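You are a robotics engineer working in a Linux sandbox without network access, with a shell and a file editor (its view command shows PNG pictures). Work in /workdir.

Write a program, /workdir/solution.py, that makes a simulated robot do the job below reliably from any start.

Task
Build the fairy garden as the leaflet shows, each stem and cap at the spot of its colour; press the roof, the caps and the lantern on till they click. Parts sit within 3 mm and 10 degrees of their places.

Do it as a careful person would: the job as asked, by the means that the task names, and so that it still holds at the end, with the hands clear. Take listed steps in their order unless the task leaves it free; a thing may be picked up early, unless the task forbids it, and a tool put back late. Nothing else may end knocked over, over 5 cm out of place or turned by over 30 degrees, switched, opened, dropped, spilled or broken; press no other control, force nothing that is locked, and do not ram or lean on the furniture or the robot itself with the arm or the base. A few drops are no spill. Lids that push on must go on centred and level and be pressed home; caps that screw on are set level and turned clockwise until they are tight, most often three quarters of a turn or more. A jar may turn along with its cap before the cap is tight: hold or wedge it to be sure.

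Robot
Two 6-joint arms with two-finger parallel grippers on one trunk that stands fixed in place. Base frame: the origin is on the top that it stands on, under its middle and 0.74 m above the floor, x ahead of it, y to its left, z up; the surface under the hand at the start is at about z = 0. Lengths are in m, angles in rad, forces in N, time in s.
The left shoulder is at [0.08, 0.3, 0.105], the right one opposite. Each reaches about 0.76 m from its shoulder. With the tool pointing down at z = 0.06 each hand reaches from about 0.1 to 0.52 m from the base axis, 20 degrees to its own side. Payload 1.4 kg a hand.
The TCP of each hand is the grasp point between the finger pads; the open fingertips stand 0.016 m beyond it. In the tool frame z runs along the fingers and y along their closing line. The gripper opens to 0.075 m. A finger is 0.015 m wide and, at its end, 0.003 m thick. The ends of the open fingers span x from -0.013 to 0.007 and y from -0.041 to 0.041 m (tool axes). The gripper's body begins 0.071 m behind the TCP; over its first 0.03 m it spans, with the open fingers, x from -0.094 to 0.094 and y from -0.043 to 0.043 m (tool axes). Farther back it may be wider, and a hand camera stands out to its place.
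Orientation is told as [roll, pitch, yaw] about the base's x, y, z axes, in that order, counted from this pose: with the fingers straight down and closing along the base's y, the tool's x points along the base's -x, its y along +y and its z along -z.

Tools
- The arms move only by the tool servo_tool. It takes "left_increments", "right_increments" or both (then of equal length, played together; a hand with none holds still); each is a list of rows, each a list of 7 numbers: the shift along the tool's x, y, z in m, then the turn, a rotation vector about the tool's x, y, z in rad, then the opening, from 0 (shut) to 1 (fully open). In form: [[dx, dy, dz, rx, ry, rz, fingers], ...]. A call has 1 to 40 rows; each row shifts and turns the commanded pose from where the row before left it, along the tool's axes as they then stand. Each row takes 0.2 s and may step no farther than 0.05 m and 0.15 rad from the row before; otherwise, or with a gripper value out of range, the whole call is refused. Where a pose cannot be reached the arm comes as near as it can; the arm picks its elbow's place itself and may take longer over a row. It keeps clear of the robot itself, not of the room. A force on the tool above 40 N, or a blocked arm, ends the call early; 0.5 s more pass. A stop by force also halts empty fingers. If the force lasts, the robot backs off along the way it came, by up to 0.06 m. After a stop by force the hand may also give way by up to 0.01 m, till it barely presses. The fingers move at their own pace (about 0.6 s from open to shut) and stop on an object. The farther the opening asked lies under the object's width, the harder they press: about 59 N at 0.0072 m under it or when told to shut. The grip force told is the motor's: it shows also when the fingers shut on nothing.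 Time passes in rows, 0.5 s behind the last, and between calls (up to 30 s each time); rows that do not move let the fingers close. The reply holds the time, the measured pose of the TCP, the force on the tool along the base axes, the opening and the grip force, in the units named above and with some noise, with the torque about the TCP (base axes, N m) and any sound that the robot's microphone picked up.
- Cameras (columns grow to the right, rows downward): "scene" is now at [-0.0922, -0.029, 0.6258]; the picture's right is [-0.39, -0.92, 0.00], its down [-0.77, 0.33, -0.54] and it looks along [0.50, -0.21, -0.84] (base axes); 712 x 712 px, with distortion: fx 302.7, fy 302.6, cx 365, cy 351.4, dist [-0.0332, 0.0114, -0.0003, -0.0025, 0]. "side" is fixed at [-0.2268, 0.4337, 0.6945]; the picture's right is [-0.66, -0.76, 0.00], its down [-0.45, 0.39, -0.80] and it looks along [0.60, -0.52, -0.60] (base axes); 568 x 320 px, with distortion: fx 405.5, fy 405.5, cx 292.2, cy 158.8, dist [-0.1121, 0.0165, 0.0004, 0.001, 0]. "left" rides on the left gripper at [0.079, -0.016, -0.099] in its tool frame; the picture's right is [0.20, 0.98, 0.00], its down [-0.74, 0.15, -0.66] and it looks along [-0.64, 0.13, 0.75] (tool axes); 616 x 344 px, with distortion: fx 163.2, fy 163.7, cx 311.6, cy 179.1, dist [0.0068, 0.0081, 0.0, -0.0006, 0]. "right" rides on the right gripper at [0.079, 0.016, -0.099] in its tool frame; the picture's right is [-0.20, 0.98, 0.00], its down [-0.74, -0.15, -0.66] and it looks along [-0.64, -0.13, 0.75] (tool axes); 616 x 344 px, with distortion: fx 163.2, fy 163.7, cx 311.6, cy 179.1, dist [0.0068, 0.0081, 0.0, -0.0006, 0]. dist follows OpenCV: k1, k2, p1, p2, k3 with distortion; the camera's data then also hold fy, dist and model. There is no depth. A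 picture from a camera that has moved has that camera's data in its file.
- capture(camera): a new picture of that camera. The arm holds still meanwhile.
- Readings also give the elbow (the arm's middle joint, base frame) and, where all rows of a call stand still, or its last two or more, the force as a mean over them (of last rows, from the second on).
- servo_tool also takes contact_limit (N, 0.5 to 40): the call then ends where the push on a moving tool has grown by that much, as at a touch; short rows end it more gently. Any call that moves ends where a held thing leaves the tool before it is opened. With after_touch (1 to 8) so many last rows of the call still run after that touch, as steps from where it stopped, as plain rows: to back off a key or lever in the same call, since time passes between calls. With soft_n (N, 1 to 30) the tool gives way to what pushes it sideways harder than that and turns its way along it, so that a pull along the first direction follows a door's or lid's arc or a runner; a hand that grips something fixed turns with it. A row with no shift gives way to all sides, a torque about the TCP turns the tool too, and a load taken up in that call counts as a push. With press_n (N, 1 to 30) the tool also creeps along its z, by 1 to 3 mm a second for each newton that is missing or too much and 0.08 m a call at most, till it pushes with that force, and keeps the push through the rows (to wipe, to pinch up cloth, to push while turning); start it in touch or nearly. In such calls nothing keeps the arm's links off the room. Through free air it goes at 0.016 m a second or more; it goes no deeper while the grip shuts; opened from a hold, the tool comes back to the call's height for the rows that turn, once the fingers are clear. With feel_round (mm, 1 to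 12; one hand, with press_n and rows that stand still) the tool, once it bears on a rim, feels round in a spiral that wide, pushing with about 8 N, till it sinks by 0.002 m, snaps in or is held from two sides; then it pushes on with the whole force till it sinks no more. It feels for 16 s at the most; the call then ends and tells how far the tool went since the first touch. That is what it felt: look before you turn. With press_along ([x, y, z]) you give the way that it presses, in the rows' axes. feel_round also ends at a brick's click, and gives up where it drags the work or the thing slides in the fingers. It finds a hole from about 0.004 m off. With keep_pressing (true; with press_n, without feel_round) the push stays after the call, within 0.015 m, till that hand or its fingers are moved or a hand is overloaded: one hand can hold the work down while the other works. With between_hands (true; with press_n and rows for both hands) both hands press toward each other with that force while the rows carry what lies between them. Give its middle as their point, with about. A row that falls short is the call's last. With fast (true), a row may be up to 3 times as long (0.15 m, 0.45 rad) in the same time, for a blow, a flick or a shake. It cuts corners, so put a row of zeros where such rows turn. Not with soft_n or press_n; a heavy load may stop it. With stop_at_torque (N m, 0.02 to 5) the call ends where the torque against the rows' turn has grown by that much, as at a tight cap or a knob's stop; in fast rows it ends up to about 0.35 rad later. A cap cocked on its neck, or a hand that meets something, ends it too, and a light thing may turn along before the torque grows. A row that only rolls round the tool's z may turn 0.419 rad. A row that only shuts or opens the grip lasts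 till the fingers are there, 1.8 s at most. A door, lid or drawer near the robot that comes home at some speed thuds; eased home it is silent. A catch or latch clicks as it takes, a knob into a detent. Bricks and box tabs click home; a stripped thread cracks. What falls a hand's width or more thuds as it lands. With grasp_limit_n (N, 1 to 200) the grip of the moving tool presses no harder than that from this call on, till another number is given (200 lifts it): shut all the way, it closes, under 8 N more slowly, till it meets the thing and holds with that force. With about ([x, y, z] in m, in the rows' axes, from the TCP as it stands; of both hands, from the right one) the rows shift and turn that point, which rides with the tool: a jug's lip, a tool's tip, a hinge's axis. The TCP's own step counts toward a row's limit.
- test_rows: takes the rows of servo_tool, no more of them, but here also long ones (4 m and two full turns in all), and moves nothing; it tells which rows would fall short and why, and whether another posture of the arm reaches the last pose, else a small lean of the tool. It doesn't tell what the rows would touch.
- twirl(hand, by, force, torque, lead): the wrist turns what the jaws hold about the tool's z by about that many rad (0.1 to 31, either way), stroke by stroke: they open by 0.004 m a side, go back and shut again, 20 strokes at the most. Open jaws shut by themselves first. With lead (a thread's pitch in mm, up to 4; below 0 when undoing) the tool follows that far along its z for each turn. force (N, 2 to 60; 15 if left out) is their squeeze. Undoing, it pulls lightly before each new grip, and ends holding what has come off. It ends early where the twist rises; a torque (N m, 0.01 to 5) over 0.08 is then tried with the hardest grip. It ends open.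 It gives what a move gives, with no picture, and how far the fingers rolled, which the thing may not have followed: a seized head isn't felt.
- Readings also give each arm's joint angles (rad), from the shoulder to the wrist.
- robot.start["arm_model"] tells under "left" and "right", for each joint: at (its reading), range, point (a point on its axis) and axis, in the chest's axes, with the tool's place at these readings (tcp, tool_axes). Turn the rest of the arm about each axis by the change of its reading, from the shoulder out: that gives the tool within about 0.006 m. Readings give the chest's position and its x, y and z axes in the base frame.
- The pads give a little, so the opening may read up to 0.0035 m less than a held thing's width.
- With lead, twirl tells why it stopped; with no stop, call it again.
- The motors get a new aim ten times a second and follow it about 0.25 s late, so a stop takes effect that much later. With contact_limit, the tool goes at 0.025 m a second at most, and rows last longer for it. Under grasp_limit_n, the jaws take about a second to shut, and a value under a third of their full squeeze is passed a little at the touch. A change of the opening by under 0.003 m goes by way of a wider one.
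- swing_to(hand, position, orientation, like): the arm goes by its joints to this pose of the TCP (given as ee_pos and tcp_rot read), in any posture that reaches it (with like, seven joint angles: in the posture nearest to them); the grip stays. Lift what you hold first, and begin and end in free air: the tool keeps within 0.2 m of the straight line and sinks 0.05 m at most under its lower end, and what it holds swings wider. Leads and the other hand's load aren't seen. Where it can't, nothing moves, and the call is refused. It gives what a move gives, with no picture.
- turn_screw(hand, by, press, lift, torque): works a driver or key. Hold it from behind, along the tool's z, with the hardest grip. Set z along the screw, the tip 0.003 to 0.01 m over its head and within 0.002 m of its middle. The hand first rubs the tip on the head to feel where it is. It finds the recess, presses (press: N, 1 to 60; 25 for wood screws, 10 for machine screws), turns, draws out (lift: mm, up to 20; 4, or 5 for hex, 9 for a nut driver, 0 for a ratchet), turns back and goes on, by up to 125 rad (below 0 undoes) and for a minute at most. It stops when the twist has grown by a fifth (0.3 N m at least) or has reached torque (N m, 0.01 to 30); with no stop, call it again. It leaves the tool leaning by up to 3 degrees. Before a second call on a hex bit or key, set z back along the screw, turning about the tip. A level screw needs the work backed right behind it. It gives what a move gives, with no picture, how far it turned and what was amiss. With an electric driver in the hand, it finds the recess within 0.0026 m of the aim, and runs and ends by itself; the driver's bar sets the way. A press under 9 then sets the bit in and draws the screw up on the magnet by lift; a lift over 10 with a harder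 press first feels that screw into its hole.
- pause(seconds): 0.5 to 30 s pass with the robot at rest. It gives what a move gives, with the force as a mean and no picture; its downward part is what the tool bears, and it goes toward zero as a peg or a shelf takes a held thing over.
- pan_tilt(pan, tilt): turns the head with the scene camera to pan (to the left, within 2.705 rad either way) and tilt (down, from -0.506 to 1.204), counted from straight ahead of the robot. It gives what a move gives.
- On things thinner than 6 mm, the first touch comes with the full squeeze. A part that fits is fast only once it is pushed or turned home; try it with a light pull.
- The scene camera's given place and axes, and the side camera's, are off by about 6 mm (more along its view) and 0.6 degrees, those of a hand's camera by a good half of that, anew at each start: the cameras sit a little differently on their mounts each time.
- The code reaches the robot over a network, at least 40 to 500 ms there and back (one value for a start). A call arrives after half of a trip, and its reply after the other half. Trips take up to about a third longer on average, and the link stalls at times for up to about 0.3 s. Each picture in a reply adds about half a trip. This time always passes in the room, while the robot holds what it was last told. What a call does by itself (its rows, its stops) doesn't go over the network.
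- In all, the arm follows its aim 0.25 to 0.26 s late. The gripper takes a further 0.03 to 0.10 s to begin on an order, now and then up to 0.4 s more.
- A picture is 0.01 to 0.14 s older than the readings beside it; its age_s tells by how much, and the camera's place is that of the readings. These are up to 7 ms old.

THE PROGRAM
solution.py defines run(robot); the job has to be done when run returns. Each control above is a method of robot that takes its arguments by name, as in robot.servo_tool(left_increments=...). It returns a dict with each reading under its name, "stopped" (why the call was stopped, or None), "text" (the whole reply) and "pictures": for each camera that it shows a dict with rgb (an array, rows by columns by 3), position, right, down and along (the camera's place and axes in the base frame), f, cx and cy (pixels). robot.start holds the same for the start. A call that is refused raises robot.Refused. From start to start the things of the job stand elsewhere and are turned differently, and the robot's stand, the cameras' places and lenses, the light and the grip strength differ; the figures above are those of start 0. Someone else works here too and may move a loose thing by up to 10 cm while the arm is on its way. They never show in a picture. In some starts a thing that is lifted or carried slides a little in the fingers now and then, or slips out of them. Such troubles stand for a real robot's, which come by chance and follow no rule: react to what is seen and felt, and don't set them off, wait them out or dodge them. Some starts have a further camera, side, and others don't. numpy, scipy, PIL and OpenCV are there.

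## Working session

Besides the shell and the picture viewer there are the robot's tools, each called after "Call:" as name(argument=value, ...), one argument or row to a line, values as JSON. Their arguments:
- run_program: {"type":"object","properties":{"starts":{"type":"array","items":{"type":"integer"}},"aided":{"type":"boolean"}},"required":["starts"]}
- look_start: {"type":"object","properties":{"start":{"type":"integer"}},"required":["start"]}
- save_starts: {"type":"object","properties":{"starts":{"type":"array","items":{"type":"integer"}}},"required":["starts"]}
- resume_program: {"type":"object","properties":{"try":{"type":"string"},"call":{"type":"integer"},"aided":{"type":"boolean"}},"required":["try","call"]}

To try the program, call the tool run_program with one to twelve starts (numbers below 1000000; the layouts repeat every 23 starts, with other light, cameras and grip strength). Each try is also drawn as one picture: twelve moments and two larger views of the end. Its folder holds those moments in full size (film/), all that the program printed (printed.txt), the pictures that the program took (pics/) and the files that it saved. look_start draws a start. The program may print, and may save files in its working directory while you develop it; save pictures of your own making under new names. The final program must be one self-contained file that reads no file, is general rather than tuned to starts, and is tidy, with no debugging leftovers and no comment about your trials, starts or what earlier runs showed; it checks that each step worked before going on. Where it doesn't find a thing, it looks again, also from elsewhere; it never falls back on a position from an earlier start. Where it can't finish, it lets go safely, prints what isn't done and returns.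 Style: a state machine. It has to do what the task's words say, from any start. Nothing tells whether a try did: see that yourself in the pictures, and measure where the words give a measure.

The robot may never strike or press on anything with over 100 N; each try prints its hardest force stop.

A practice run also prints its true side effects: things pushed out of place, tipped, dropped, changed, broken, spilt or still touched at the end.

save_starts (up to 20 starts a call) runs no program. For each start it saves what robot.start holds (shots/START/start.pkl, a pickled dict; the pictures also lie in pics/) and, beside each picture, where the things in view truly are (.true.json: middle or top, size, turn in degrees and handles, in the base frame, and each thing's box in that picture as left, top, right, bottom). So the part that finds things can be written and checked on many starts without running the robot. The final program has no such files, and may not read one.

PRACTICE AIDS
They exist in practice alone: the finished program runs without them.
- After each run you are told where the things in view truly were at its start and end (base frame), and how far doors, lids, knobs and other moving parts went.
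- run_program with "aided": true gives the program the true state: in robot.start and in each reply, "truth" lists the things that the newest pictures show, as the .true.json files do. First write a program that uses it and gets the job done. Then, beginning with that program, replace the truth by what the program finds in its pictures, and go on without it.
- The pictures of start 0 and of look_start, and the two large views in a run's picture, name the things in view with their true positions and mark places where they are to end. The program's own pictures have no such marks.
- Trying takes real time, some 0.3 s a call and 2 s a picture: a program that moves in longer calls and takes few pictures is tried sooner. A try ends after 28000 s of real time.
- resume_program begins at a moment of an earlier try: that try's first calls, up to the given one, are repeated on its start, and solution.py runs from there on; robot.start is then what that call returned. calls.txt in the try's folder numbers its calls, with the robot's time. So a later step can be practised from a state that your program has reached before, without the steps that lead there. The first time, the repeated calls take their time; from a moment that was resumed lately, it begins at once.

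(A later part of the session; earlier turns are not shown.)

```bash
cd /workdir; cat src/40_findboard.py src/42_room.py src/44_search.py src/46_body.py src/50_arm.py
```

```text
def plan_view(view, frame, xs, ys, z, image):
    """An image of the view, redrawn on the grid xs (rows) by ys (columns) of a level plane in a frame."""
    grid = np.stack(np.broadcast_arrays(xs[:, None], ys[None], z), -1)
    points = apply(inverse(view.pose) @ frame, grid)
    return sample(image, np.where(points[..., 2:] > 0.02, view.pixels(points), -9))


def lawn_share(rgb):
    red, green, blue = cv2.split(rgb)
    return np.clip((green - np.maximum(red, blue)) / (green + 0.05) * 8 - 0.5, 0, 1)


def search_board(view, guess, reach, turns):
    """The board's pose on the table near a guess, by its pattern of green, and how well that fits."""
    cell, rim = 2.0, 14
    half = ((BOARD_HALF + rim) / cell).astype(int)
    lawn = np.zeros(2 * half + 1, np.float32)
    for i, (outline, _) in enumerate(board_outlines()):
        cv2.fillPoly(lawn, [((outline / cell + half)[:, ::-1] * 16).astype(np.int32)], float(i == 0), shift=4)
    lawn = np.where(lawn > 0.5, 0.5, -1.0).astype(np.float32)
    pad = int(reach / MM / cell)
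    xs, ys = (np.arange(-n - pad, n + pad + 1) * cell * MM for n in half)
    image = np.dstack([(2 * lawn_share(view.rgb) - 1) * view.free, view.free])
    best = (-np.inf, guess, 0.0)
    for turn in turns:
        frame = guess @ flat(0, 0, turn)
        green, shown = cv2.split(plan_view(view, frame, xs, ys, LAWN * MM, image))
        scores = cv2.matchTemplate(green, lawn, cv2.TM_CCORR)
        i, j = np.unravel_index(scores.argmax(), scores.shape)
        if scores[i, j] > best[0]:
            most = (shown[i:i + len(lawn), j:j + lawn.shape[1]] * abs(lawn)).sum()
            best = scores[i, j], frame @ shift((i - pad) * cell * MM, (j - pad) * cell * MM), scores[i, j] / (most + 50)
    return best[1:]



# ---------------------------------------------------------------- the room

class Solid:
    """An obstacle: a box that stands on the pose T, swollen sideways by `radius`."""

    def __init__(self, T, half_x, half_y, radius, top, bottom=0.0):
        self.pose = T @ shift(z=(top + bottom) / 2)
        self.back = inverse(self.pose)
        self.half, self.radius = np.array([half_x, half_y, (top - bottom) / 2]), radius
        self.extent = abs(T[:3, :3]) @ (self.half + [radius, radius, 0])

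    def distance(self, points):
        x, y, z = np.moveaxis(abs(apply(self.back, points)) - self.half, -1, 0)
        side = np.hypot(np.maximum(x, 0), np.maximum(y, 0)) + np.minimum(np.maximum(x, y), 0) - self.radius
        return np.hypot(np.maximum(side, 0), np.maximum(z, 0)) + np.minimum(np.maximum(side, z), 0)


def distances(points, solids, reach):
    """How far each point lies from the nearest solid or the table, up to `reach` (one value a column)."""
    result = np.minimum(points[..., 2], reach)
    low, high = points.min(0) - reach[:, None], points.max(0) + reach[:, None]
    for solid in solids:
        near = ((low < solid.pose[:3, 3] + solid.extent) & (high > solid.pose[:3, 3] - solid.extent)).all(1)
        if near.any():
            result[:, near] = np.minimum(result[:, near], solid.distance(points[:, near]))
    return result


ROBOT_BODY = [Solid(shift(), 0, 0, 0.03, 0.7), Solid(shift(), 0, 0, 0.066, 0.055)] + [
    Solid(shift(0.06, y), *size) for y in (-0.3, 0.3) for size in ((0.036, 0.1, 0.012, 0.03), (0.036, 0.036, 0.012, 0.075))]
POST = [np.c_[0.03 * circle(16), z + np.arange(16) % 2 * 0.05] for z in np.arange(0, 0.3, 0.04)]

LEAFLET_LEAN = pose(rot([0, -1.1, 0]))
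LEAFLET_LAWNS = np.array([(220, 152), (202, 45), (198, -58), (194, -160), (118, -50), (118, -150),
                          (35, 154), (34, 52), (40, -50), (44, -150)])


def scan(view, image, points, weights, xs, ys, yaws):
    """The pose on the table at which the weighted points gather the most from an image, and that sum."""
    places = np.stack(np.meshgrid(xs, ys, 0.0), -1).reshape(-1, 1, 3)
    scores = np.array([sample(image, view.project(places + apply(flat(0, 0, yaw), points))) @ weights for yaw in yaws])
    turn, place = np.unravel_index(scores.argmax(), scores.shape)
    return flat(*places[place, 0, :2], yaws[turn]), scores.max()


def find_leaflet(view, board):
    """The leaning leaflet behind the garden base, found by the lawns that are drawn on it."""
    offsets = np.array([(0, -25), (0, 5), (0, 25), (0, -51), (0, 51), (40, 0)])
    points = apply(LEAFLET_LEAN, np.pad((LEAFLET_LAWNS[:, None] + offsets).reshape(-1, 2), ((0, 0), (0, 1))) * MM)
    weights = np.tile([1, 1, 1, -0.5, -0.5, -2], len(LEAFLET_LAWNS)) / 30
    image = blur(lawn_share(view.rgb), 2) * view.free
    T, span = shift(board[0, 3] + 0.27, board[1, 3]), np.linspace(-1, 1, 25)
    for reach in (0.18, 0.03):
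        T, score = scan(view, image, points, weights, T[0, 3] + span * reach, T[1, 3] + span * reach,
                        yaw_of(T) + span[::2] * 2 * reach)
    return T if score > 0.05 else None


def find_wall(view, board):
    """The wall or table edge on the right, found by the dark seam at its foot."""
    light = np.log(view.rgb.mean(2) + 0.02)
    image = np.clip(light - cv2.medianBlur(np.uint8(np.clip(light * 80 + 200, 0, 255)), 15) / 80 + 2.5, -0.1, 0.03)
    image = np.float32(image * cv2.erode(view.free * (light > -1.0), np.ones((5, 5))))
    points = np.linspace((-0.3, 0, 0), (0.3, 0, 0), 100)
    T, score = scan(view, image, points, np.full(100, -0.01), [0.25], board[1, 3] - np.arange(0.2, 0.8, 0.002),
                    np.linspace(-0.1, 0.1, 21))
    return T if score > 0.015 else None


# ---------------------------------------------------------------- searching the table

LEVELS = 40
COLOURS = (np.indices([LEVELS] * 3).reshape(3, -1).T + 0.5) * 1.3 / LEVELS


def likeness(paint, darkest=0.6, brightest=1.15):
    """How well each of the COLOURS passes for a paint, lit more or less."""
    paint = np.array(paint)
    light = np.clip(COLOURS @ paint / (paint @ paint), darkest, brightest)[:, None]
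    tint = unit((paint - paint.mean() + 1e-6) @ CONTRAST)
    gap = (COLOURS - light * paint) @ CONTRAST
    along = gap @ tint
    return 1 / (1 + (along / (0.035 + 0.25 * np.ptp(paint))) ** 2 + ((gap ** 2).sum(1) - along ** 2) / (0.035 + 0.08 * np.ptp(paint)) ** 2) ** 2


TABLE_LIKENESS = likeness((1, 1, 1), 0.45, 1.3)


class Search:
    """The colours that several views show at a grid of places over the table."""

    CELL = 0.004
    HEIGHTS = np.array([0.004, 0.010, 0.016, 0.024, 0.034, 0.046, 0.07, 0.1])

    def __init__(self, views, board):
        self.xs, self.ys = np.arange(0.0, 0.68, self.CELL), board[1, 3] + np.arange(-0.46, 0.56, self.CELL)
        self.places = np.stack(np.broadcast_arrays(self.xs[:, None], self.ys, 0.0), -1)
        self.views, self.pixels, self.colours = views, [], []
        for view in views:
            points = apply(inverse(view.pose), self.places + self.HEIGHTS[:, None, None, None] * UP)
            self.pixels.append(np.float32(np.where(points[..., 2:] > 0.02, view.pixels(points), -9)))
            index = np.uint16(np.clip([sample(view.rgb * (LEVELS / 1.3), pixels) for pixels in self.pixels[-1]], 0, LEVELS - 1))
            self.colours.append((index[..., 0] * LEVELS + index[..., 1]) * LEVELS + index[..., 2])
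        self.colours = np.array(self.colours)
        self.weigh()

    def weigh(self):
        """Lets each view count where it is near, looks down steeply and shows no known thing."""
        weights = []
        for view, layers in zip(self.views, self.pixels):
            away = norm(self.places - view.pose[:3, 3])
            free = np.array([sample(view.free, pixels) for pixels in layers]) > 0.99
            weights.append(free * np.float32(view.pose[2, 3] / away / (1 + (away / view.focal[0] / 0.002) ** 4)))
        self.weights = np.array(weights)

    def share(self, values):
        """The mean, over the views, of a value that is given for each colour."""
        return (np.float32(values)[self.colours] * self.weights).sum(0) / (self.weights.sum(0) + 0.05)

    def painted(self, paints):
        own = np.max([likeness(PAINTS[paint]) for paint in paints], 0)
        return self.share(own / (own + TABLE_LIKENESS + 0.04))

    def clear_of(self, solids, gap):
        points = self.places.reshape(1, -1, 3) + UP * 0.01
        return np.all([solid.distance(points) > gap for solid in solids], 0).reshape(self.places.shape[:2])

    def candidates(self, part, allowed, count):
        """The places where the part's paints stand out most."""
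        share = self.painted(part.paints)[self.HEIGHTS < part.height - 0.002].mean(0)
        size = part.radius / self.CELL
        score = (blur(share, 0.6 * size) - 0.7 * blur(share, 1.3 * size + 2)) * allowed
        peaks = np.argwhere((score == ndimage.maximum_filter(score, int(size) * 2 + 3)) & (score > 0.06))
        return [self.places[tuple(peak)] for peak in sorted(peaks, key=lambda peak: -score[tuple(peak)])[:count]]

    def rack(self):
        """The wooden rack's pose; its y points away from the robot."""
        wood = self.painted(["rack"])[1]
        offsets = np.pad(np.indices((53, 53)).transpose(1, 2, 0) - 26, ((0, 0), (0, 0), (0, 1))) * self.CELL
        best = 0.15, None
        for yaw in np.radians(np.arange(-150, -29, 2)):
            outside = Solid(flat(0, 0, yaw), *RACK_HALF, 0, 1, -1).distance(offsets)
            inner, outer = np.clip(0.5 - outside / self.CELL, 0, 1), np.clip(4 - outside / self.CELL, 0, 1)
            scores = cv2.filter2D(wood, -1, inner / inner.sum() - (outer - inner) / (outer - inner).sum())
            if scores.max() > best[0]:
                best = scores.max(), flat(*self.places.reshape(-1, 3)[scores.argmax(), :2], yaw)
        return best[1]

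    def strangers(self, allowed):
        """Solids round whatever else stands on the table."""
        filled = (self.share(np.minimum(3 * TABLE_LIKENESS, 1)) < 0.2) & ((self.weights > 0.02).sum(0) > 1) & allowed
        solids = []
        for layer, top in zip(np.logical_and.accumulate(filled), [*self.HEIGHTS[1:], 0.12]):
            layer = cv2.morphologyEx(np.uint8(layer), cv2.MORPH_OPEN, np.ones((3, 3)))
            for outline in cv2.findContours(layer.T.copy(), cv2.RETR_EXTERNAL, cv2.CHAIN_APPROX_SIMPLE)[0]:
                middle, size, degrees = cv2.minAreaRect(outline)
                T = flat(*self.places[0, 0, :2] + np.array(middle) * self.CELL, np.radians(degrees))
                solids.append(Solid(T, *(np.array(size) + 1) * self.CELL / 2, 0, top))
        return solids



# ---------------------------------------------------------------- the arm's body

FULL_OPENING = 0.075

# Sections of a finger, from root to tip: z, least and most x, and the inner and outer face's y.
FINGER = np.array([(-68, -90, 8, 3, 22), (-53, -60, 8, 2, 21.5), (-38, -46, 7.5, 1, 14.8), (-15, -32, 7, 0, 5.8),
                   (0, -20, 6.5, 0, 3.6), (13, -8, 6, 0, 1.8), (15.5, -4.5, 4.5, 0, 1.3)])

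# Balls that fill the links at the zero posture: link, x, z and radius.
LINK_BALLS = [(1, 80, z, 36) for z in (190, 235, 280, 325)] + [(2, 80, 375, 58), (2, 140, 425, 42)] + [
    (2, x, 429, 33) for x in (190, 235, 280)] + [(2, 325, 429, 42), (3, 360, 470, 34), (3, 399, 482, 36)]


def hand_shape(opening):
    """The fingers and the gripper's body, which hide a part of the hand camera's view."""
    faces = slab([-82, -40, -5], -101, -66, -43, 43, "finger") + slab([-76, -13], -135, -101, -31, 31, "finger")
    for side in (-1, 1):
        cuts = [np.array([(x, side * (opening / 2 / MM + y), z) for x, y in
                          ((back, inner), (front, inner), (front, outer), (back, outer))])[::side]
                for z, back, front, inner, outer in [(-76, -80, 8, 0, 22), *FINGER]]
        faces += [(np.array([a[i - 1], a[i], b[i], b[i - 1]]), "finger") for a, b in zip(cuts, cuts[1:]) for i in range(4)]
    return Shape(faces)


def hand_balls(opening, sign):
    """Balls (x, y, z, radius) that fill the hand and the room it needs, in the tool's frame."""
    balls = []
    for z in (14, 7, 0, -8, -16, -25, -35, -45, -58):
        back, front, inner, outer = (np.interp(z, FINGER[:, 0], column) for column in FINGER[:, 1:].T)
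        radius = max(outer - inner, 3) / 2
        balls += [(x, side * (opening / 2 / MM + inner + radius), z, radius + 2) for side in (-1, 1)
                  for x in np.linspace(back + radius, front - radius, int((front - back) / (8 + radius)) + 2)]
    balls += [(x, y, -79, 16) for x in range(-84, 1, 21) for y in (-33, -11, 11, 33)]
    balls += [(-44, 0, -110, 39), (-44, 0, -150, 39)]
    balls += [(86 - 2 * a + 7.4 * b, sign * (17 + 9.8 * a + 1.5 * b), -108 + 6.6 * b, 20) for a in (-1, 1) for b in (-1, 1)]
    return np.array(balls) * MM


class Body:
    """Where the parts of an arm are, and ways for it between obstacles."""

    LIFTS = np.array([(-0.12, 0, 0), (-0.3, 0, 0), (-0.3, 0.15, 0.1), (-0.15, -0.2, 0.15), (-0.6, 0.1, 0.1),
                      (-0.7, 0.5, 0.1), (0, -0.45, 0.1), (-0.45, -0.3, 0.2)])

    def __init__(self, chain):
        self.chain = chain
        self.random = np.random.default_rng(0)

    def balls(self, q, opening, load=None):
        """Middles (one row a posture) and radii of the balls of the links, the hand and what it holds."""
        stand, true = self.chain.real(np.reshape(q, (-1, 6)))
        links = self.chain.links(true)
        hand = hand_balls(opening, self.chain.sign)
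        hand = hand if load is None else np.r_[hand, load]
        middles = [carry(stand @ links[link], np.array([[x * MM, self.chain.foot[1], z * MM]])) for link, x, z, _ in LINK_BALLS]
        middles.append(carry(stand @ links[-1] @ self.chain.tool, hand[:, :3]))
        return np.concatenate(middles, 1), np.r_[[(ball[3] + 6) * MM for ball in LINK_BALLS], hand[:, 3]]

    def room(self, q, solids, opening, load=None, enough=0.03):
        """The least gap round the arm in each posture; -1 where the joints can't get there."""
        shape, q = np.shape(q)[:-1], np.reshape(q, (-1, 6))
        gaps = np.full(len(q), -1.0)
        valid = np.flatnonzero(self.chain.margin(q) > 0.025)
        for first in range(0, len(valid), 60):
            some = valid[first:first + 60]
            middles, radii = self.balls(q[some], opening, load)
            gap = distances(middles + UP * 0.004, solids, radii + enough)
            hand, upper = middles[:, len(LINK_BALLS):], unit(middles[:, 1:2] - middles[:, :1])
            along = np.clip(((hand - middles[:, :1]) * upper).sum(2, keepdims=True), -0.085, 0.13)
            gap[:, len(LINK_BALLS):] = np.minimum(gap[:, len(LINK_BALLS):], norm(hand - middles[:, :1] - along * upper) - 0.04)
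            gaps[some] = (gap - radii).min(1)
        return gaps.reshape(shape)

    def route(self, start, goal, solids, opening, load=None, wanted=0.012):
        """Postures that lead from start to goal by straight ways in joint space, or None."""
        lifts = np.pad(self.LIFTS, ((0, 0), (1, 2)))
        nodes = np.r_[[start, goal], start + lifts, goal + lifts, (start + goal) / 2 + lifts]
        nodes = np.r_[nodes, self.random.choice(nodes, 40) + self.random.normal(0, [0.3, 0.2, 0.2, 0.2, 0.3, 0.6], (40, 6))]
        nodes[2:] = np.clip(nodes[2:], self.chain.low + 0.06, self.chain.high - 0.06)
        nodes[0] = np.clip(start, self.chain.low + 0.03, self.chain.high - 0.03)
        gaps = self.room(nodes, solids, opening, load, wanted)
        nodes = nodes[(np.arange(len(nodes)) < 2) | (gaps > 0.8 * wanted)]
        lengths = norm((nodes[:, None] - nodes) * [0.35, 0.35, 0.3, 0.2, 0.17, 0.12])
        costs, tried = lengths + 0.03, set()
        for _ in range(60):
            total, before = dijkstra(costs, indices=0, return_predecessors=True)
            way = [1]
            while way[0]:
                way.insert(0, before[way[0]])
            new = [edge for edge in zip(way, way[1:]) if edge not in tried]
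            if not new:
                return list(nodes[way[1:]]) if total[1] < 100 else None
            for a, b in new:
                shares = np.linspace(0, 1, int(lengths[a, b] / 0.012) + 2)
                need = np.minimum.reduce([wanted + 0 * shares, gaps[0] + 0.2 * shares * lengths[a, b] + (a != 0),
                                          gaps[1] + 0.2 * (1 - shares) * lengths[a, b] + (b != 1)])
                gap = self.room(nodes[a] + shares[:, None] * (nodes[b] - nodes[a]), solids, opening, load, wanted)
                blocked = (gap < np.minimum(need - 0.003, 0.25 * wanted)).any()
                costs[a, b] += 100 * (max((need - gap).max() - 0.001, 0) + blocked)
                tried.add((a, b))
        return None
# ---------------------------------------------------------------- moving a soft arm

class Arm:
    """Drives one arm by joint angles, making up for the friction in its joints."""

    DRAG = np.array([0.006, 0.017, 0.012, 0.010, 0.014, 0.014])
    STICK = np.array([0.009, 0.022, 0.020, 0.018, 0.019, 0.018])
    DROOP = np.array([0.0, 0.004, 0.002, 0.0, 0.0, 0.0])
    PLAY = 0.0015

    def __init__(self, robot, side):
        self.robot, self.side = robot, side
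        self.chain = Chain(side, robot.start["arm_model"][side]["range"])
        self.body = Body(self.chain)
        self.q, self.lag = None, np.zeros(6)
        self.read(robot.start)
        self.aim = None
        self.grip = FULL_OPENING
        self.lens = View(robot.start["pictures"][side])
        self.white = self.lens.white
        self.chain.mount = inverse(self.chain.forward(self.q)) @ self.lens.told
        self.hand = inverse(self.chain.mount)
        self.mark_hand(self.lens)
        self.sightings, self.calibrated = [], False

    def read(self, reply):
        """Takes in a reply; the joint angles are sharpened by the finer reading of the tool's pose."""
        q = np.delete(reply[self.side + "_joint angles"], 2)
        told = tool_pose(reply[self.side + "_ee_pos"], *reply[self.side + "_tcp_rot"])
        T = self.chain.forward(q)
        weights = np.array([6, 6, 6, 1, 1, 1])
        gap = np.r_[told[:3, 3] - T[:3, 3], rotvec(told[:3, :3] @ T[:3, :3].T)] * weights
        J = self.chain.jacobian(q) * weights[:, None]
        self.moved_to(q + np.linalg.solve(J.T @ J + np.eye(6), J.T @ gap))
        self.opening = reply[self.side + "_opening"]
        self.force = np.array(reply[self.side + "_contact_force"])
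        self.reply = reply

    def moved_to(self, q):
        if self.q is not None:
            self.lag = np.clip(self.lag + (q - self.q) / self.PLAY, -1, 1)
        self.q = q

    def tool(self, q=None):
        """Where the fingers truly are, now or at the joint angles q."""
        return (self.chain.camera(self.q, self.lag) if q is None else self.chain.camera(q)) @ self.hand

    def solve(self, T):
        """Joint angles that truly bring the fingers to T (one pose or many); NaN out of reach."""
        q = self.chain.backward(T)
        for _ in range(3):
            known = np.nan_to_num(q)
            q = self.chain.backward(T @ inverse(self.tool(known)) @ self.chain.forward(known)) + 0 * q[..., 1:2]
        return q

    def anchor(self):
        """Gives the arm a known aim where it stands, since rows count from the last aim."""
        q = np.clip(self.q - self.DROOP, self.chain.low + 0.03, self.chain.high - 0.03)
        T = self.chain.forward(q)
        angles = Rotation.from_matrix(T[:3, :3] @ TOOL_DOWN).as_euler("xyz")
        self.read(self.robot.swing_to(hand=self.side, position=T[:3, 3].tolist(), orientation=angles.tolist(),
                                      like=np.insert(q, 2, 0).tolist()))
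        self.aim = T

    def send(self, aims, **options):
        """Plays joint aims, one a row. Returns why it stopped early, or None."""
        if self.aim is None:
            self.anchor()
        rows = []
        for q in aims:
            T = self.chain.forward(np.clip(q - self.DROOP, self.chain.low + 0.01, self.chain.high - 0.01))
            whole = between(self.aim, T)
            for left in range(int(max(norm(whole[:3]) / 0.049, norm(whole[3:]) / 0.148)) + 1, 0, -1):
                row = between(self.aim, T) / left
                rows.append(row.tolist() + [float(np.clip(self.grip / FULL_OPENING, 0, 1))])
                self.aim = self.aim @ step(row)
            self.aim = T
        for first in range(0, len(rows), 40):
            self.read(self.robot.servo_tool(**{self.side + "_increments": rows[first:first + 40]}, **options))
            if self.reply["stopped"] or "out of reach" in self.reply["text"]:
                self.aim = None
                return self.reply["stopped"] or "out of reach"
        return None

    def follow(self, path, **options):
        """Runs through joint angles, each joint's aim leading it by its friction."""
        aims, last, lead = [], self.q, np.zeros(6)
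        for q in path:
            lead = np.clip(lead + (q - last) / 0.004, -1, 1)
            aims.append(q + lead * self.DRAG)
            last = q
        if len(path) > 3:
            self.moved_to(path[-3])
        return self.send(aims + [aims[-1], aims[-1], last], **options)

    def line(self, T, pace=0.02, start=None):
        """Joint angles along the straight way to T, or None where the arm can't follow it."""
        first = self.tool() if start is None else start
        whole = between(first, T)
        count = int(max(norm(whole[:3]) / pace, norm(whole[3:]) / 0.12)) + 1
        path = self.solve(np.array([first @ step(whole * (i + 1) / count) for i in range(count)]))
        return list(path) if self.chain.margin(path).min() > 0 else None

    def sweep(self, goal, start=None):
        """Joint angles along the straight way in joint space."""
        start = self.q if start is None else start
        tools = self.chain.forward(np.linspace(start, goal, 9))
        steps = np.array([between(a, b) for a, b in zip(tools, tools[1:])])
        count = int(8 * max(norm(steps[:, :3]).max() / 0.04, norm(steps[:, 3:]).max() / 0.13)) + 1
        return list(np.linspace(start, goal, count + 1)[1:])

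    def settle(self, T, tolerance, point=(0.0, 0.0, 0.0), rounds=8, depth=1.0):
        """Nudges the joints by short pulses until a point of the tool is where T puts it."""
        extra = np.zeros((2, 6))
        weights = np.r_[1, 1, depth, [0.035] * 3]
        for turn in range(rounds + 1):
            now = self.tool()
            gap = np.r_[apply(T, point) - apply(now, point), rotvec(T[:3, :3] @ now[:3, :3].T)] * weights
            if norm(gap) < tolerance or turn == rounds:
                break
            J = self.chain.jacobian(self.q, point) * weights[:, None]
            used, wanted = [], np.zeros(6)
            while len(used) < 6 and norm(gap - J @ wanted) > 0.5 * tolerance:
                trials = [used + [j] for j in range(6) if j not in used]
                fits = [np.linalg.lstsq(J[:, trial], gap, rcond=None)[0] for trial in trials]
                best = np.argmin([norm(gap - J[:, trial] @ fit) for trial, fit in zip(trials, fits)])
                used = trials[best]
                wanted[used] = fits[best]
            way = np.sign(wanted)
            wanted += abs(way) * (way - self.lag) * self.PLAY
            index = (way > 0).astype(int), np.arange(6)
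            before = self.q
            size = abs(wanted)
            pulse = before + way * (np.minimum(self.STICK + 1.2 * size, self.STICK + 0.002 + size) + extra[index])
            if self.send([pulse, pulse, before + wanted]):
                return False
            extra[index] += np.clip(0.6 * (size - way * (self.q - before)), -0.004, 0.004)
        return norm(gap) < tolerance

    def set_grip(self, opening, **options):
        self.grip = opening
        return self.send([self.q, self.q], **options)

    def picture(self):
        """A new view of the hand camera, with what the hand hides marked in it."""
        view = View(self.robot.capture(camera=self.side)["pictures"][self.side], self.white)
        self.white = view.white
        self.moved_to(self.chain.backward(view.told @ inverse(self.chain.mount)))
        view.q, view.lag = self.q, self.lag
        view.pose = self.chain.camera(self.q, self.lag)
        self.mark_hand(view)
        return view

    def mark_hand(self, view):
        hand = Drawing(view, hand_shape(self.opening), view.pose @ self.hand, 3, fine=1)
        view.bare[hand.window] = cv2.erode(hand.depth, np.ones((5, 5)))
        view.hide([])
```

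```bash
cd /workdir; cat src/60_table.py src/70_job.py; for f in build.sh dev/rec.py dev/rp.py dev/ld.py dev/mk12.py dev/t8.py dev/ov.py dev/u.py dev/t4.py; do echo "#### $f"; cat $f; done
```

```text
# ---------------------------------------------------------------- what is known of the table

class Trouble(Exception):
    """A step didn't work out."""


class Table:
    """The garden base, the parts and the obstacles round them."""

    def __init__(self):
        self.parts = kit()
        self.board = self.rack = None
        self.fixtures, self.clutter = [], []

    def find_room(self, view):
        """Finds the garden base, the wall and the leaflet in a view from the head."""
        board, score = search_board(view, flat(0.3, -0.1, -np.pi / 2), 0.4, np.radians(np.arange(-44, 45, 4)))
        if score < 0.35:
            return False
        self.board = board
        wall, leaflet = find_wall(view, board), find_leaflet(view, board)
        self.fixtures = [] if wall is None else [Solid(wall @ shift(y=-0.2), 1, 0.208, 0, 1)]
        if leaflet is not None:
            self.fixtures.append(Solid(leaflet @ LEAFLET_LEAN @ shift(0.1), 0.205, 0.215, 0, 0.006, -0.2))
        self.clutter = [Solid(shift(0.4), 0.4, 1, 0, 0.045)] + [
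            Solid(board @ shift(side * 0.7), half, 0.6, 0, top) for side in (-1, 1) for half, top in ((0.55, 0.07), (0.35, 0.12))]
        return True

    def known(self, without=()):
        """The solids of everything that has been recognised."""
        solids = ROBOT_BODY + self.fixtures + [Solid(self.board, *BOARD_HALF * MM, 0, LAWN * MM)]
        solids += [] if self.rack is None else [Solid(self.rack, *RACK_HALF, 0, RACK_TOP)]
        return solids + [solid for part in self.parts if part.pose is not None and part not in without
                         for solid in part.solids(part.pose)]

    def sight(self, view, reach=0.0):
        """The garden base's pose as a view shows it, or None; with `reach` it is sought that far round its place."""
        board = self.board
        if reach:
            board, _ = search_board(view, board, reach, np.arange(-3, 3.1) * reach)
        T, spread, matched, shown = fit_edges(view, inverse(view.pose) @ board, BOARD_EDGES,
                                              sigmas(10, 10, 10, 3, 3, 3) if reach else sigmas(3, 3, 1, 0.3, 0.3, 1),
                                              (8, 8, 4, 2, 2) if reach else (5, 2, 2), view.free)
        return view.pose @ T if matched > max(60, 0.6 * shown) and np.trace(spread[:3, :3]) < MM ** 2 else None

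    def unhide(self, view, part=None):
        """Marks in a view what all the parts but one hide."""
        view.hide([apply(each.pose, each.cloud) for each in self.parts if each.pose is not None and each is not part] + POST)

    def match(self, part, views, T):
        """Fits a part that stands about at T to the views that show it best: its pose and how well it fits."""
        def worth(view):
            points = apply(inverse(view.pose) @ T, part.cloud)
            away = norm(points.mean(0))
            shown = (sample(view.depth, view.pixels(points)) > points[:, 2].clip(0.03)).mean()
            return shown ** 2 * view.focal[0] / max(away, 0.2) * np.sqrt(view.pose[2, 3] / away)

        views = sorted(views, key=worth)[-3:]
        spread = sigmas(10, 10, 0.5, 0, 0, 12 if part.flat_sided else 0)
        for slacks in ((5, 3, 2, 1) if part.radius > 0.02 else (3, 2, 1), (1, 1, 0)):
            T, quality, _ = fit_shape(views, part.shape, T, spread, slacks, floor=self.floor(T))
            if quality < 0.05:
                break
        return T, quality

    def floor(self, T):
        """The height under which a part that stands at T is hidden in a slot."""
        return RACK_TOP if 0.003 < T[2, 3] < 0.008 else LAWN * MM if 0.008 < T[2, 3] < 0.017 else -1.0

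    def find_parts(self, views):
        """Seeks the parts whose places aren't known, the surest first."""
        for view in views:
            self.unhide(view)
        search = Search(views, self.board)
        if self.rack is None:
            self.rack = search.rack()
        trays = [solid for solid in search.strangers(search.clear_of(self.known(), 0.016)) if solid.half[:2].min() > 0.06]
        self.found = []
        for least, count in ((0.8, 3), (0.65, 6), (0.5, 10)):
            for view in views:
                self.unhide(view)
            search.weigh()
            allowed, found = search.clear_of(self.known() + trays[:len(trays) * (least > 0.5)], 0.006), []
            for part in {part.name: part for part in self.parts if part.pose is None}.values():
                yaws = np.radians([-90, -60, -120, 0] if part.flat_sided else [-90])
                guesses = [flat(*place[:2], yaw) for place in search.candidates(part, allowed, count) for yaw in yaws]
                if part.racked and self.rack is not None:
                    guesses = [self.rack @ shift(x, y, RACK_FLOOR) for y in RACK_SLOTS for x in (-0.003, 0.003)]
                matches = [self.match(part, views, T) for T in guesses]
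                found += [(quality / part.usual_fit, part.name, T) for T, quality in matches]
            self.found += found
            for quality, name, T in sorted(found, key=lambda each: -each[0]):
                part = next((part for part in self.parts if part.name == name and part.pose is None), None)
                taken = [norm(other.pose[:3, 3] - T[:3, 3]) < 0.02 for other in self.parts if other.pose is not None]
                if part and quality > least and not any(taken):
                    part.pose, part.quality = T, quality
        self.clutter = search.strangers(search.clear_of(self.known(), 0.016) & search.clear_of(ROBOT_BODY, 0.05))


# ---------------------------------------------------------------- the job

class Job:
    """The state machine: each state is a method that returns the next one."""

    def __init__(self, robot):
        self.robot = robot
        self.table = Table()
        self.arms = [Arm(robot, "right"), Arm(robot, "left")]
        self.views = []

    # ------------------------------------------------------------ helpers

    def solids(self, arm, without=()):
        other, = (each for each in self.arms if each is not arm)
        middles, radii = other.body.balls(other.q, other.opening)
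        return self.table.known(without) + self.table.clutter + [
            Solid(shift(*middle), 0, 0, radius, radius, -radius) for middle, radius in zip(middles[0], radii) if radius > 0.018]

    def travel(self, arm, goal, load=None, without=()):
        wanted = 0.012 if arm.calibrated else 0.025
        way = arm.body.route(arm.q, goal, self.solids(arm, without), max(arm.opening, arm.grip), load, wanted)
        if way is None:
            raise Trouble("no free way")
        path = []
        for a, b in zip([arm.q] + way, way):
            path += path[-1:] + arm.sweep(b, a)
        stop = arm.follow(path)
        if stop:
            raise Trouble(stop)

    def tuck(self, arm, swings):
        """Folds an arm and swings it to the first of these angles where it has room."""
        postures = np.array([(swing, -0.5, 1.95, 1.35, np.pi / 2, 0) for swing in swings])
        self.travel(arm, postures[arm.body.room(postures, self.solids(arm), FULL_OPENING, enough=0.03).round(3).argmax()])

    def overview(self, picture=None):
        """A view from the head, with what the arms hide marked in it."""
        view = View(picture or self.robot.capture(camera="scene")["pictures"]["scene"])
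        for arm in self.arms:
            middles, radii = arm.body.balls(arm.q, arm.opening)
            middles, radii = np.r_[middles[0], arm.chain.points[:2]], np.r_[radii, 0.05, 0.055]
            for middle, radius in zip(apply(inverse(view.pose), middles), radii + 0.01):
                cv2.circle(view.bare, np.int32(view.pixels(middle)), int(view.focal[0] * radius / max(middle[2], 0.1)), 0.1, -1)
        view.hide([])
        return view

    def postures(self, arm, places):
        """Free postures with the fingers at these places, turned at random."""
        turns = arm.body.random.uniform((-0.3, -0.7, -1.7), (0.3, 0.25, 1.7), (len(places), 3))
        swings = np.arctan2(places[:, 1] - arm.chain.foot[1], places[:, 0] - arm.chain.foot[0])
        q = arm.solve(np.array([flat(*place[:2], swing, place[2]) @ tool_pose(0, roll, pitch) @ flat(0, 0, spin)
                                for place, swing, (roll, pitch, spin) in zip(places, swings, turns)]))
        q = q[arm.chain.margin(q) > 0.06]
        return q[arm.body.room(q, self.solids(arm), FULL_OPENING) > 0.025]

    def look(self, arm, posture):
        """Takes a picture from a posture, and lets it improve the arm's calibration."""
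        self.travel(arm, posture)
        view = arm.picture()
        board = self.table.sight(view, 0.04)
        if board is not None:
            arm.sightings.append((view.q, view.lag, inverse(board) @ view.pose, 0))
            arm.chain.calibrate(arm.sightings, self.table.board)
            arm.hand = inverse(arm.chain.mount @ step(arm.chain.errors[21:]))
            self.table.board = levelled(arm.chain.camera(view.q, view.lag) @ inverse(view.pose) @ board)
        return view

    def best_views(self, arm, cells, count):
        """Postures from which the hand camera sees these places on the table well."""
        places = arm.body.random.choice(cells, 1200) + arm.body.random.uniform((-0.15, -0.15, 0.09), (0.1, 0.15, 0.2), (1200, 3))
        q = self.postures(arm, places)
        points = carry(inverse(arm.chain.camera(q)), cells)
        values = sample(arm.lens.free, arm.lens.pixels(points)) * np.clip((0.45 - norm(points)) / 0.2, 0, 1)
        need, chosen = np.ones(len(cells)), []
        for _ in range(min(count, len(q))):
            chosen.append((values @ need).argmax())
            need *= 1 - 0.7 * values[chosen[-1]]
            values[chosen[-1]] = 0
        return sorted(q[chosen], key=lambda posture: posture[0])

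    # ------------------------------------------------------------ states

    def find_room(self):
        if not self.table.find_room(self.overview(self.robot.start["pictures"]["scene"])):
            raise Trouble("no garden base")
        self.table.fixtures = self.table.fixtures[:1]
        self.tuck(self.arms[1], [-1.0])
        self.tuck(self.arm, np.arange(-1.1, 0.5, 0.1))
        view = self.overview()
        self.tuck(self.arm, np.arange(1.1, 0, -0.1))
        other = self.overview()
        hidden = view.free < 1
        view.rgb[hidden], view.bare[hidden] = other.rgb[hidden], other.bare[hidden]
        view.hide([])
        self.table.find_room(view)
        self.scene = view
        return self.calibrate

    def calibrate(self):
        arm = self.arm
        q = self.postures(arm, apply(self.table.board, arm.body.random.uniform((-0.12, -0.06, 0.085), (0.12, 0.08, 0.16), (900, 3))))
        cameras = inverse(arm.chain.camera(q)) @ self.table.board
        shown = sample(arm.lens.free, arm.lens.pixels(carry(cameras, BOARD_EDGES[0][::9]))).mean(1)
        chosen, q = [q[shown.argmax()]], q[shown >= np.median(shown)]
        for _ in range(6):
            chosen.append(q[norm((q[:, None] - chosen) * [1, 1, 1, 1, 1, 0.5]).min(1).argmax()])
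        for posture in chosen[:1] + sorted(chosen[1:], key=lambda each: each[5]):
            self.views.append(self.look(arm, posture))
        arm.calibrated = True
        return self.survey

    def survey(self):
        x, y = np.mgrid[0.08:0.6:0.03, -0.38:0.39:0.03].reshape(2, -1)
        cells = np.c_[x, y + self.table.board[1, 3], 0 * x]
        cells = cells[(abs(apply(inverse(self.table.board), cells)[:, :2]) > BOARD_HALF * MM).any(1)]
        for posture in self.best_views(self.arm, cells, 7):
            self.views.append(self.look(self.arm, posture))
        return None


def run(robot):
    state = Job(robot).find_room
    while state:
        state = state()
#### build.sh
#!/bin/bash
# ./build.sh            -> final solution.py ;  ./build.sh tail.py -> with a development tail
cd /workdir; cat src/*.py > dev/sol.py; cp dev/sol.py solution.py
for t in "$@"; do echo >> solution.py; cat dev/$t >> solution.py; done
#### dev/rec.py
# dev tail: records every call (without pixels) so that a try can be replayed offline
import pickle as _pk,time as _tm,traceback as _tb
_run=run
class Recorder:
    def __init__(s,robot):
        s.r=robot;s.start=robot.start;s.Refused=robot.Refused;s.f=open('rec.pkl','wb');s.n=0;s.put('start',{},robot.start)
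    def put(s,name,kw,r):
        r=dict(r);r['pictures']={k:{a:b for a,b in p.items() if a!='rgb'} for k,p in (r.get('pictures') or {}).items()}
        _pk.dump((s.n,name,kw,r),s.f);s.f.flush();s.n+=1
    def __getattr__(s,name):
        def f(**kw):
            r=getattr(s.r,name)(**kw);s.put(name,kw,r);return r
        return f
def run(robot):
    t=_tm.process_time();R=Recorder(robot);globals()['_R']=R
    try: _run(R)
    except Exception: print(_tb.format_exc()[-700:])
    print('cpu %.0f calls %d'%(_tm.process_time()-t,R.n))
#### dev/rp.py
# offline: replay of a recorded try, and an ideal fake robot
from u import *
import sol,os
def records(d):
    f=open(d+'/rec.pkl','rb');out=[]
    while 1:
        try: out.append(pickle.load(f))
        except Exception: return out
class End(BaseException): pass
class Replay:
    class Refused(Exception): pass
    def __init__(s,d,stop=None,strict=False):
        s.strict=strict
        s.d=d;s.rec=records(d);s.n=0;s.stop=stop;s.files={c:sorted(glob.glob(f'{d}/pics/*_{c}.png'),key=lambda f:int(f.split('/')[-1].split('_')[0])) for c in('left','right','scene','side')};s.start=s.next('start')
    def next(s,name):
        if s.n>=len(s.rec) or s.n==s.stop: raise End()
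        n,nm,kw,r=s.rec[s.n]
        if nm!=name:
            if s.strict: print('diverged at',n,nm,name);raise End()
            if name!='capture': return s.lastr
            s.n+=1;return s.next(name)
        if 'clock' in r and 'left_opening' in r: s.lastr=r
        s.n+=1;r=dict(r);r['pictures']={c:dict(p,rgb=cv2.imread(s.files[c].pop(0))[...,::-1]) for c,p in r['pictures'].items()};return r
    def __getattr__(s,name): return lambda **kw:s.next(name)
class Fake:
    class Refused(Exception): pass
    def __init__(s,k):
        s.start=start(k);s.r=dict(s.start,stopped=None,text='');s.ch={h:sol.Chain(h,s.start['arm_model'][h]['range']) for h in('left','right')}
        s.T={h:s.ch[h].forward(np.delete(s.start[h+'_joint angles'],2)) for h in s.ch};s.M={h:sol.inverse(s.T[h])@sol.View(s.start['pictures'][h]).told for h in s.ch};s.t=0
    def rep(s):
        for h,T in s.T.items():
            s.r[h+'_joint angles']=np.insert(s.ch[h].backward(T),2,0);s.r[h+'_ee_pos']=T[:3,3];s.r[h+'_tcp_rot']=Rot.from_matrix(T[:3,:3]@sol.TOOL_DOWN).as_euler('xyz')
        return dict(s.r)
    def swing_to(s,hand,position,orientation,like): s.T[hand]=sol.tool_pose(position,*orientation);return s.rep()
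    def servo_tool(s,**kw):
        for h in s.T:
            for r in kw.get(h+'_increments',[]): s.T[h]=s.T[h]@sol.step(np.array(r[:6]));s.t+=.2
        s.t+=.8;return s.rep()
    def capture(s,camera):
        p=dict(s.start['pictures'][camera])
        if camera in s.T: C=s.T[camera]@s.M[camera];p.update(position=C[:3,3],right=C[:3,0],down=C[:3,1],along=C[:3,2],rgb=p['rgb']*0+128)
        return dict(pictures={camera:p})
def trace(d,side='right'):
    """per motion call: n, name, options, aims (joint), q before, reply"""
    rec=records(d);ch=sol.Chain(side,rec[0][3]['arm_model'][side]['range']);out=[];T=None;q0=None
    for n,nm,kw,r in rec:
        if side+'_joint angles' not in r: continue
        q=np.delete(r[side+'_joint angles'],2)
        if nm=='swing_to' and kw['hand']==side: T=sol.tool_pose(kw['position'],*kw['orientation'])
        if nm=='servo_tool' and side+'_increments' in kw:
            A=[]
            for row in kw[side+'_increments']: T=T@sol.step(np.array(row[:6]));A.append(ch.backward(T))
            out.append(dict(n=n,kw=kw,aims=np.array(A),q0=q0,q=q,r=r,tau=ch.jacobian(q).T@np.r_[r[side+'_contact_force'],r[side+'_moment']]))
        q0=q
    return out,ch
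#### dev/ld.py
from rp import *
from sol import *
import time
S=(92,94,95,98,99,100,101,105,108,109)
NM={'door':'cottage door','tea light':'electric tea light','roof':'cottage roof','stump':'tree stump','bridge':'little bridge','fence':'picket fence'}
def load(s):
    views,scene,B,fx,tr,ch=pickle.load(open(f'/tmp/s{s}.pkl','rb'))
    for v in views+[scene]: v.rgb=v.rgb.astype('f4');v.hide([])
    T,C,n,m=fit_edges(scene,inverse(scene.pose)@search_board(scene,B,.04,np.arange(-3,4)*.02)[0],BOARD_EDGES,sigmas(10,10,6,.6,.6,2),(4,3,2,2),scene.free)
    scene.pose=B@inverse(T)
    return views,scene,B,fx,tr,ch
#### dev/mk12.py
from rp import *
for d in sorted(glob.glob('../runs/012_start99')):
    R=Replay(d);J=sol.Job(R);st=J.find_room
    while st: st=st()
    a=J.arm;res=a.chain.calibrate(a.sightings,J.table.board)
    tb=[t for t in R.start['truth'] if t['name']=='garden base'][0]
    print(d[-8:],len(a.sightings),res.max().round(1),(a.chain.errors[2:21]*1000).round().astype(int),((J.table.board[:2,3]-tb['centre'][:2])*1000).round(1),np.degrees(sol.yaw_of(J.table.board)).round(1),tb['yaw'])
    for v in J.views: v.pose=a.chain.camera(v.q,v.lag)
    for v in J.views+[J.scene]: v.rgb=v.rgb.astype('f2');v.depth=v.free=None
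    pickle.dump((J.views,J.scene,J.table.board,J.table.fixtures,R.start['truth'],a.chain),open('/tmp/s%s.pkl'%d.split('start')[1],'wb'))
#### dev/t8.py
from ld import *
import sys
ims=[]
for s in [int(a) for a in sys.argv[1:]] or S:
    views,scene,B,fx,tr,ch=load(s);t=time.time();Tb=Table();Tb.find_room(scene);Tb.board=B;Tb.find_parts(views+[scene]);out=''
    for p in Tb.parts:
        if p.pose is None: out+=f'**{p.name} NONE** ';continue
        tt=[x['centre'][:2] for x in tr if x['name']==NM.get(p.name,p.name)]
        rival=max([q for q,n,T in Tb.found if (n==p.name and n!='fence' and norm(T[:3,3]-p.pose[:3,3])>.015) or (n!=p.name and norm(T[:3,3]-p.pose[:3,3])<.015)],default=0)
        d=norm(p.pose[:2,3]-np.array(tt)).min()*1000 if tt else 0
        out+=f'{p.name[:4]} {p.quality*100:.0f}/{rival*100:.0f}'+(f' **{d:.0f}mm** ' if d>7 else ' ')
    print(s,round(time.time()-t,1),len(Tb.clutter),out)
    im=np.ascontiguousarray(plan_view(scene,shift(0,B[1,3]),np.arange(.66,0,-.002),np.arange(.56,-.44,-.002),.01,scene.rgb)*190)
    for k,so in enumerate(Tb.clutter+Tb.known()):
        c=apply(so.pose,np.array([(-1,-1,0),(1,-1,0),(1,1,0),(-1,1,0)])*(so.half+so.radius));h=so.half[2]*2
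        cv2.polylines(im,[np.int32(np.c_[(B[1,3]+.56-c[:,1]),.66-c[:,0]]/.002)],True,(0,0,255) if k>=len(Tb.clutter) else (255,255-min(h*2500,255),0))
    ims.append(im)
save(grid(ims,4))
#### dev/ov.py
from u import *
from sol import *
def overlay(v,shape,T,n=200,pad=8,line=True):
    d=Drawing(v,shape,T,pad)
    if d.cover is None: return np.zeros((n,n,3))
    im=v.rgb[d.window];k=n/max(im.shape[:2]);im=cv2.resize(im,None,fx=k,fy=k,interpolation=cv2.INTER_CUBIC)*200;c=np.uint8(cv2.resize(d.cover,None,fx=k,fy=k,interpolation=cv2.INTER_CUBIC)>.5)
    if line:
        e=(c-cv2.erode(c,np.ones((2,2))))|(cv2.dilate(c,np.ones((2,2)))-c);e[::2]=0;im[e>0]=(255,0,255)
    return im[::-1,::-1] if v.size[0]!=v.size[1] else im
#### dev/u.py
import pickle,cv2,numpy as np,json,glob
from scipy.spatial.transform import Rotation as Rot
np.set_printoptions(precision=4,suppress=True,linewidth=170)
def start(s): return pickle.load(open(f'/workdir/shots/{s}/start.pkl','rb'))
def truth(s):
    seen={}
    for f in glob.glob(f'/workdir/shots/{s}/pics/*.true.json'):
        for t in json.load(open(f))['things']: seen[(t['name'],tuple(t['centre']))]=t
    return list(seen.values())
def K(p): return np.array([[p['f'],0,p['cx']],[0,p['fy'],p['cy']],[0,0,1]])
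def RR(p): return np.array([p['right'],p['down'],p['along']]).T
def ray(p,uv):
    x=cv2.undistortPoints(np.array([[uv]],float),K(p),np.array(p['dist']))[0,0]
    d=RR(p)@np.r_[x,1]; return d/np.linalg.norm(d)
def tri(obs):
    A=np.zeros((3,3));b=np.zeros(3)
    for p,uv in obs:
        d=ray(p,uv);M=np.eye(3)-np.outer(d,d);A+=M;b+=M@p['position']
    return np.linalg.solve(A,b)
def onz(p,uv,z):
    d=ray(p,uv); return p['position']+d*(z-p['position'][2])/d[2]
def grid(ims,n):
    ims=list(ims)
    h=max(i.shape[0] for i in ims);w=max(i.shape[1] for i in ims)
    ims=[cv2.copyMakeBorder(np.ascontiguousarray(i),0,h-i.shape[0],0,w-i.shape[1],0) for i in ims]
    while len(ims)%n: ims.append(ims[0]*0)
    return np.vstack([np.hstack(ims[i:i+n]) for i in range(0,len(ims),n)])
def save(im,name='a'): cv2.imwrite(f'/workdir/dev/{name}.png',np.clip(im,0,255).astype('u1')[...,::-1])
def last(n=1): return sorted(glob.glob('/workdir/runs/*'),key=lambda s:int(s.split('/')[-1].split('_')[0]))[-n]
#### dev/t4.py
from rp import *
import time,traceback
for s in range(23):
    R=Fake(s);t=time.time();J=sol.Job(R);st=J.find_room
    try:
        while st: st=st()
    except sol.Trouble: print(traceback.format_exc()[-600:])
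    print(s,round(time.time()-t,1),round(R.t),end=' | ')
    if s in(3,13): print();print(np.array([np.r_[J.arm.tool(v.q)[:3,3],v.q] for v in J.views]).round(2))
```

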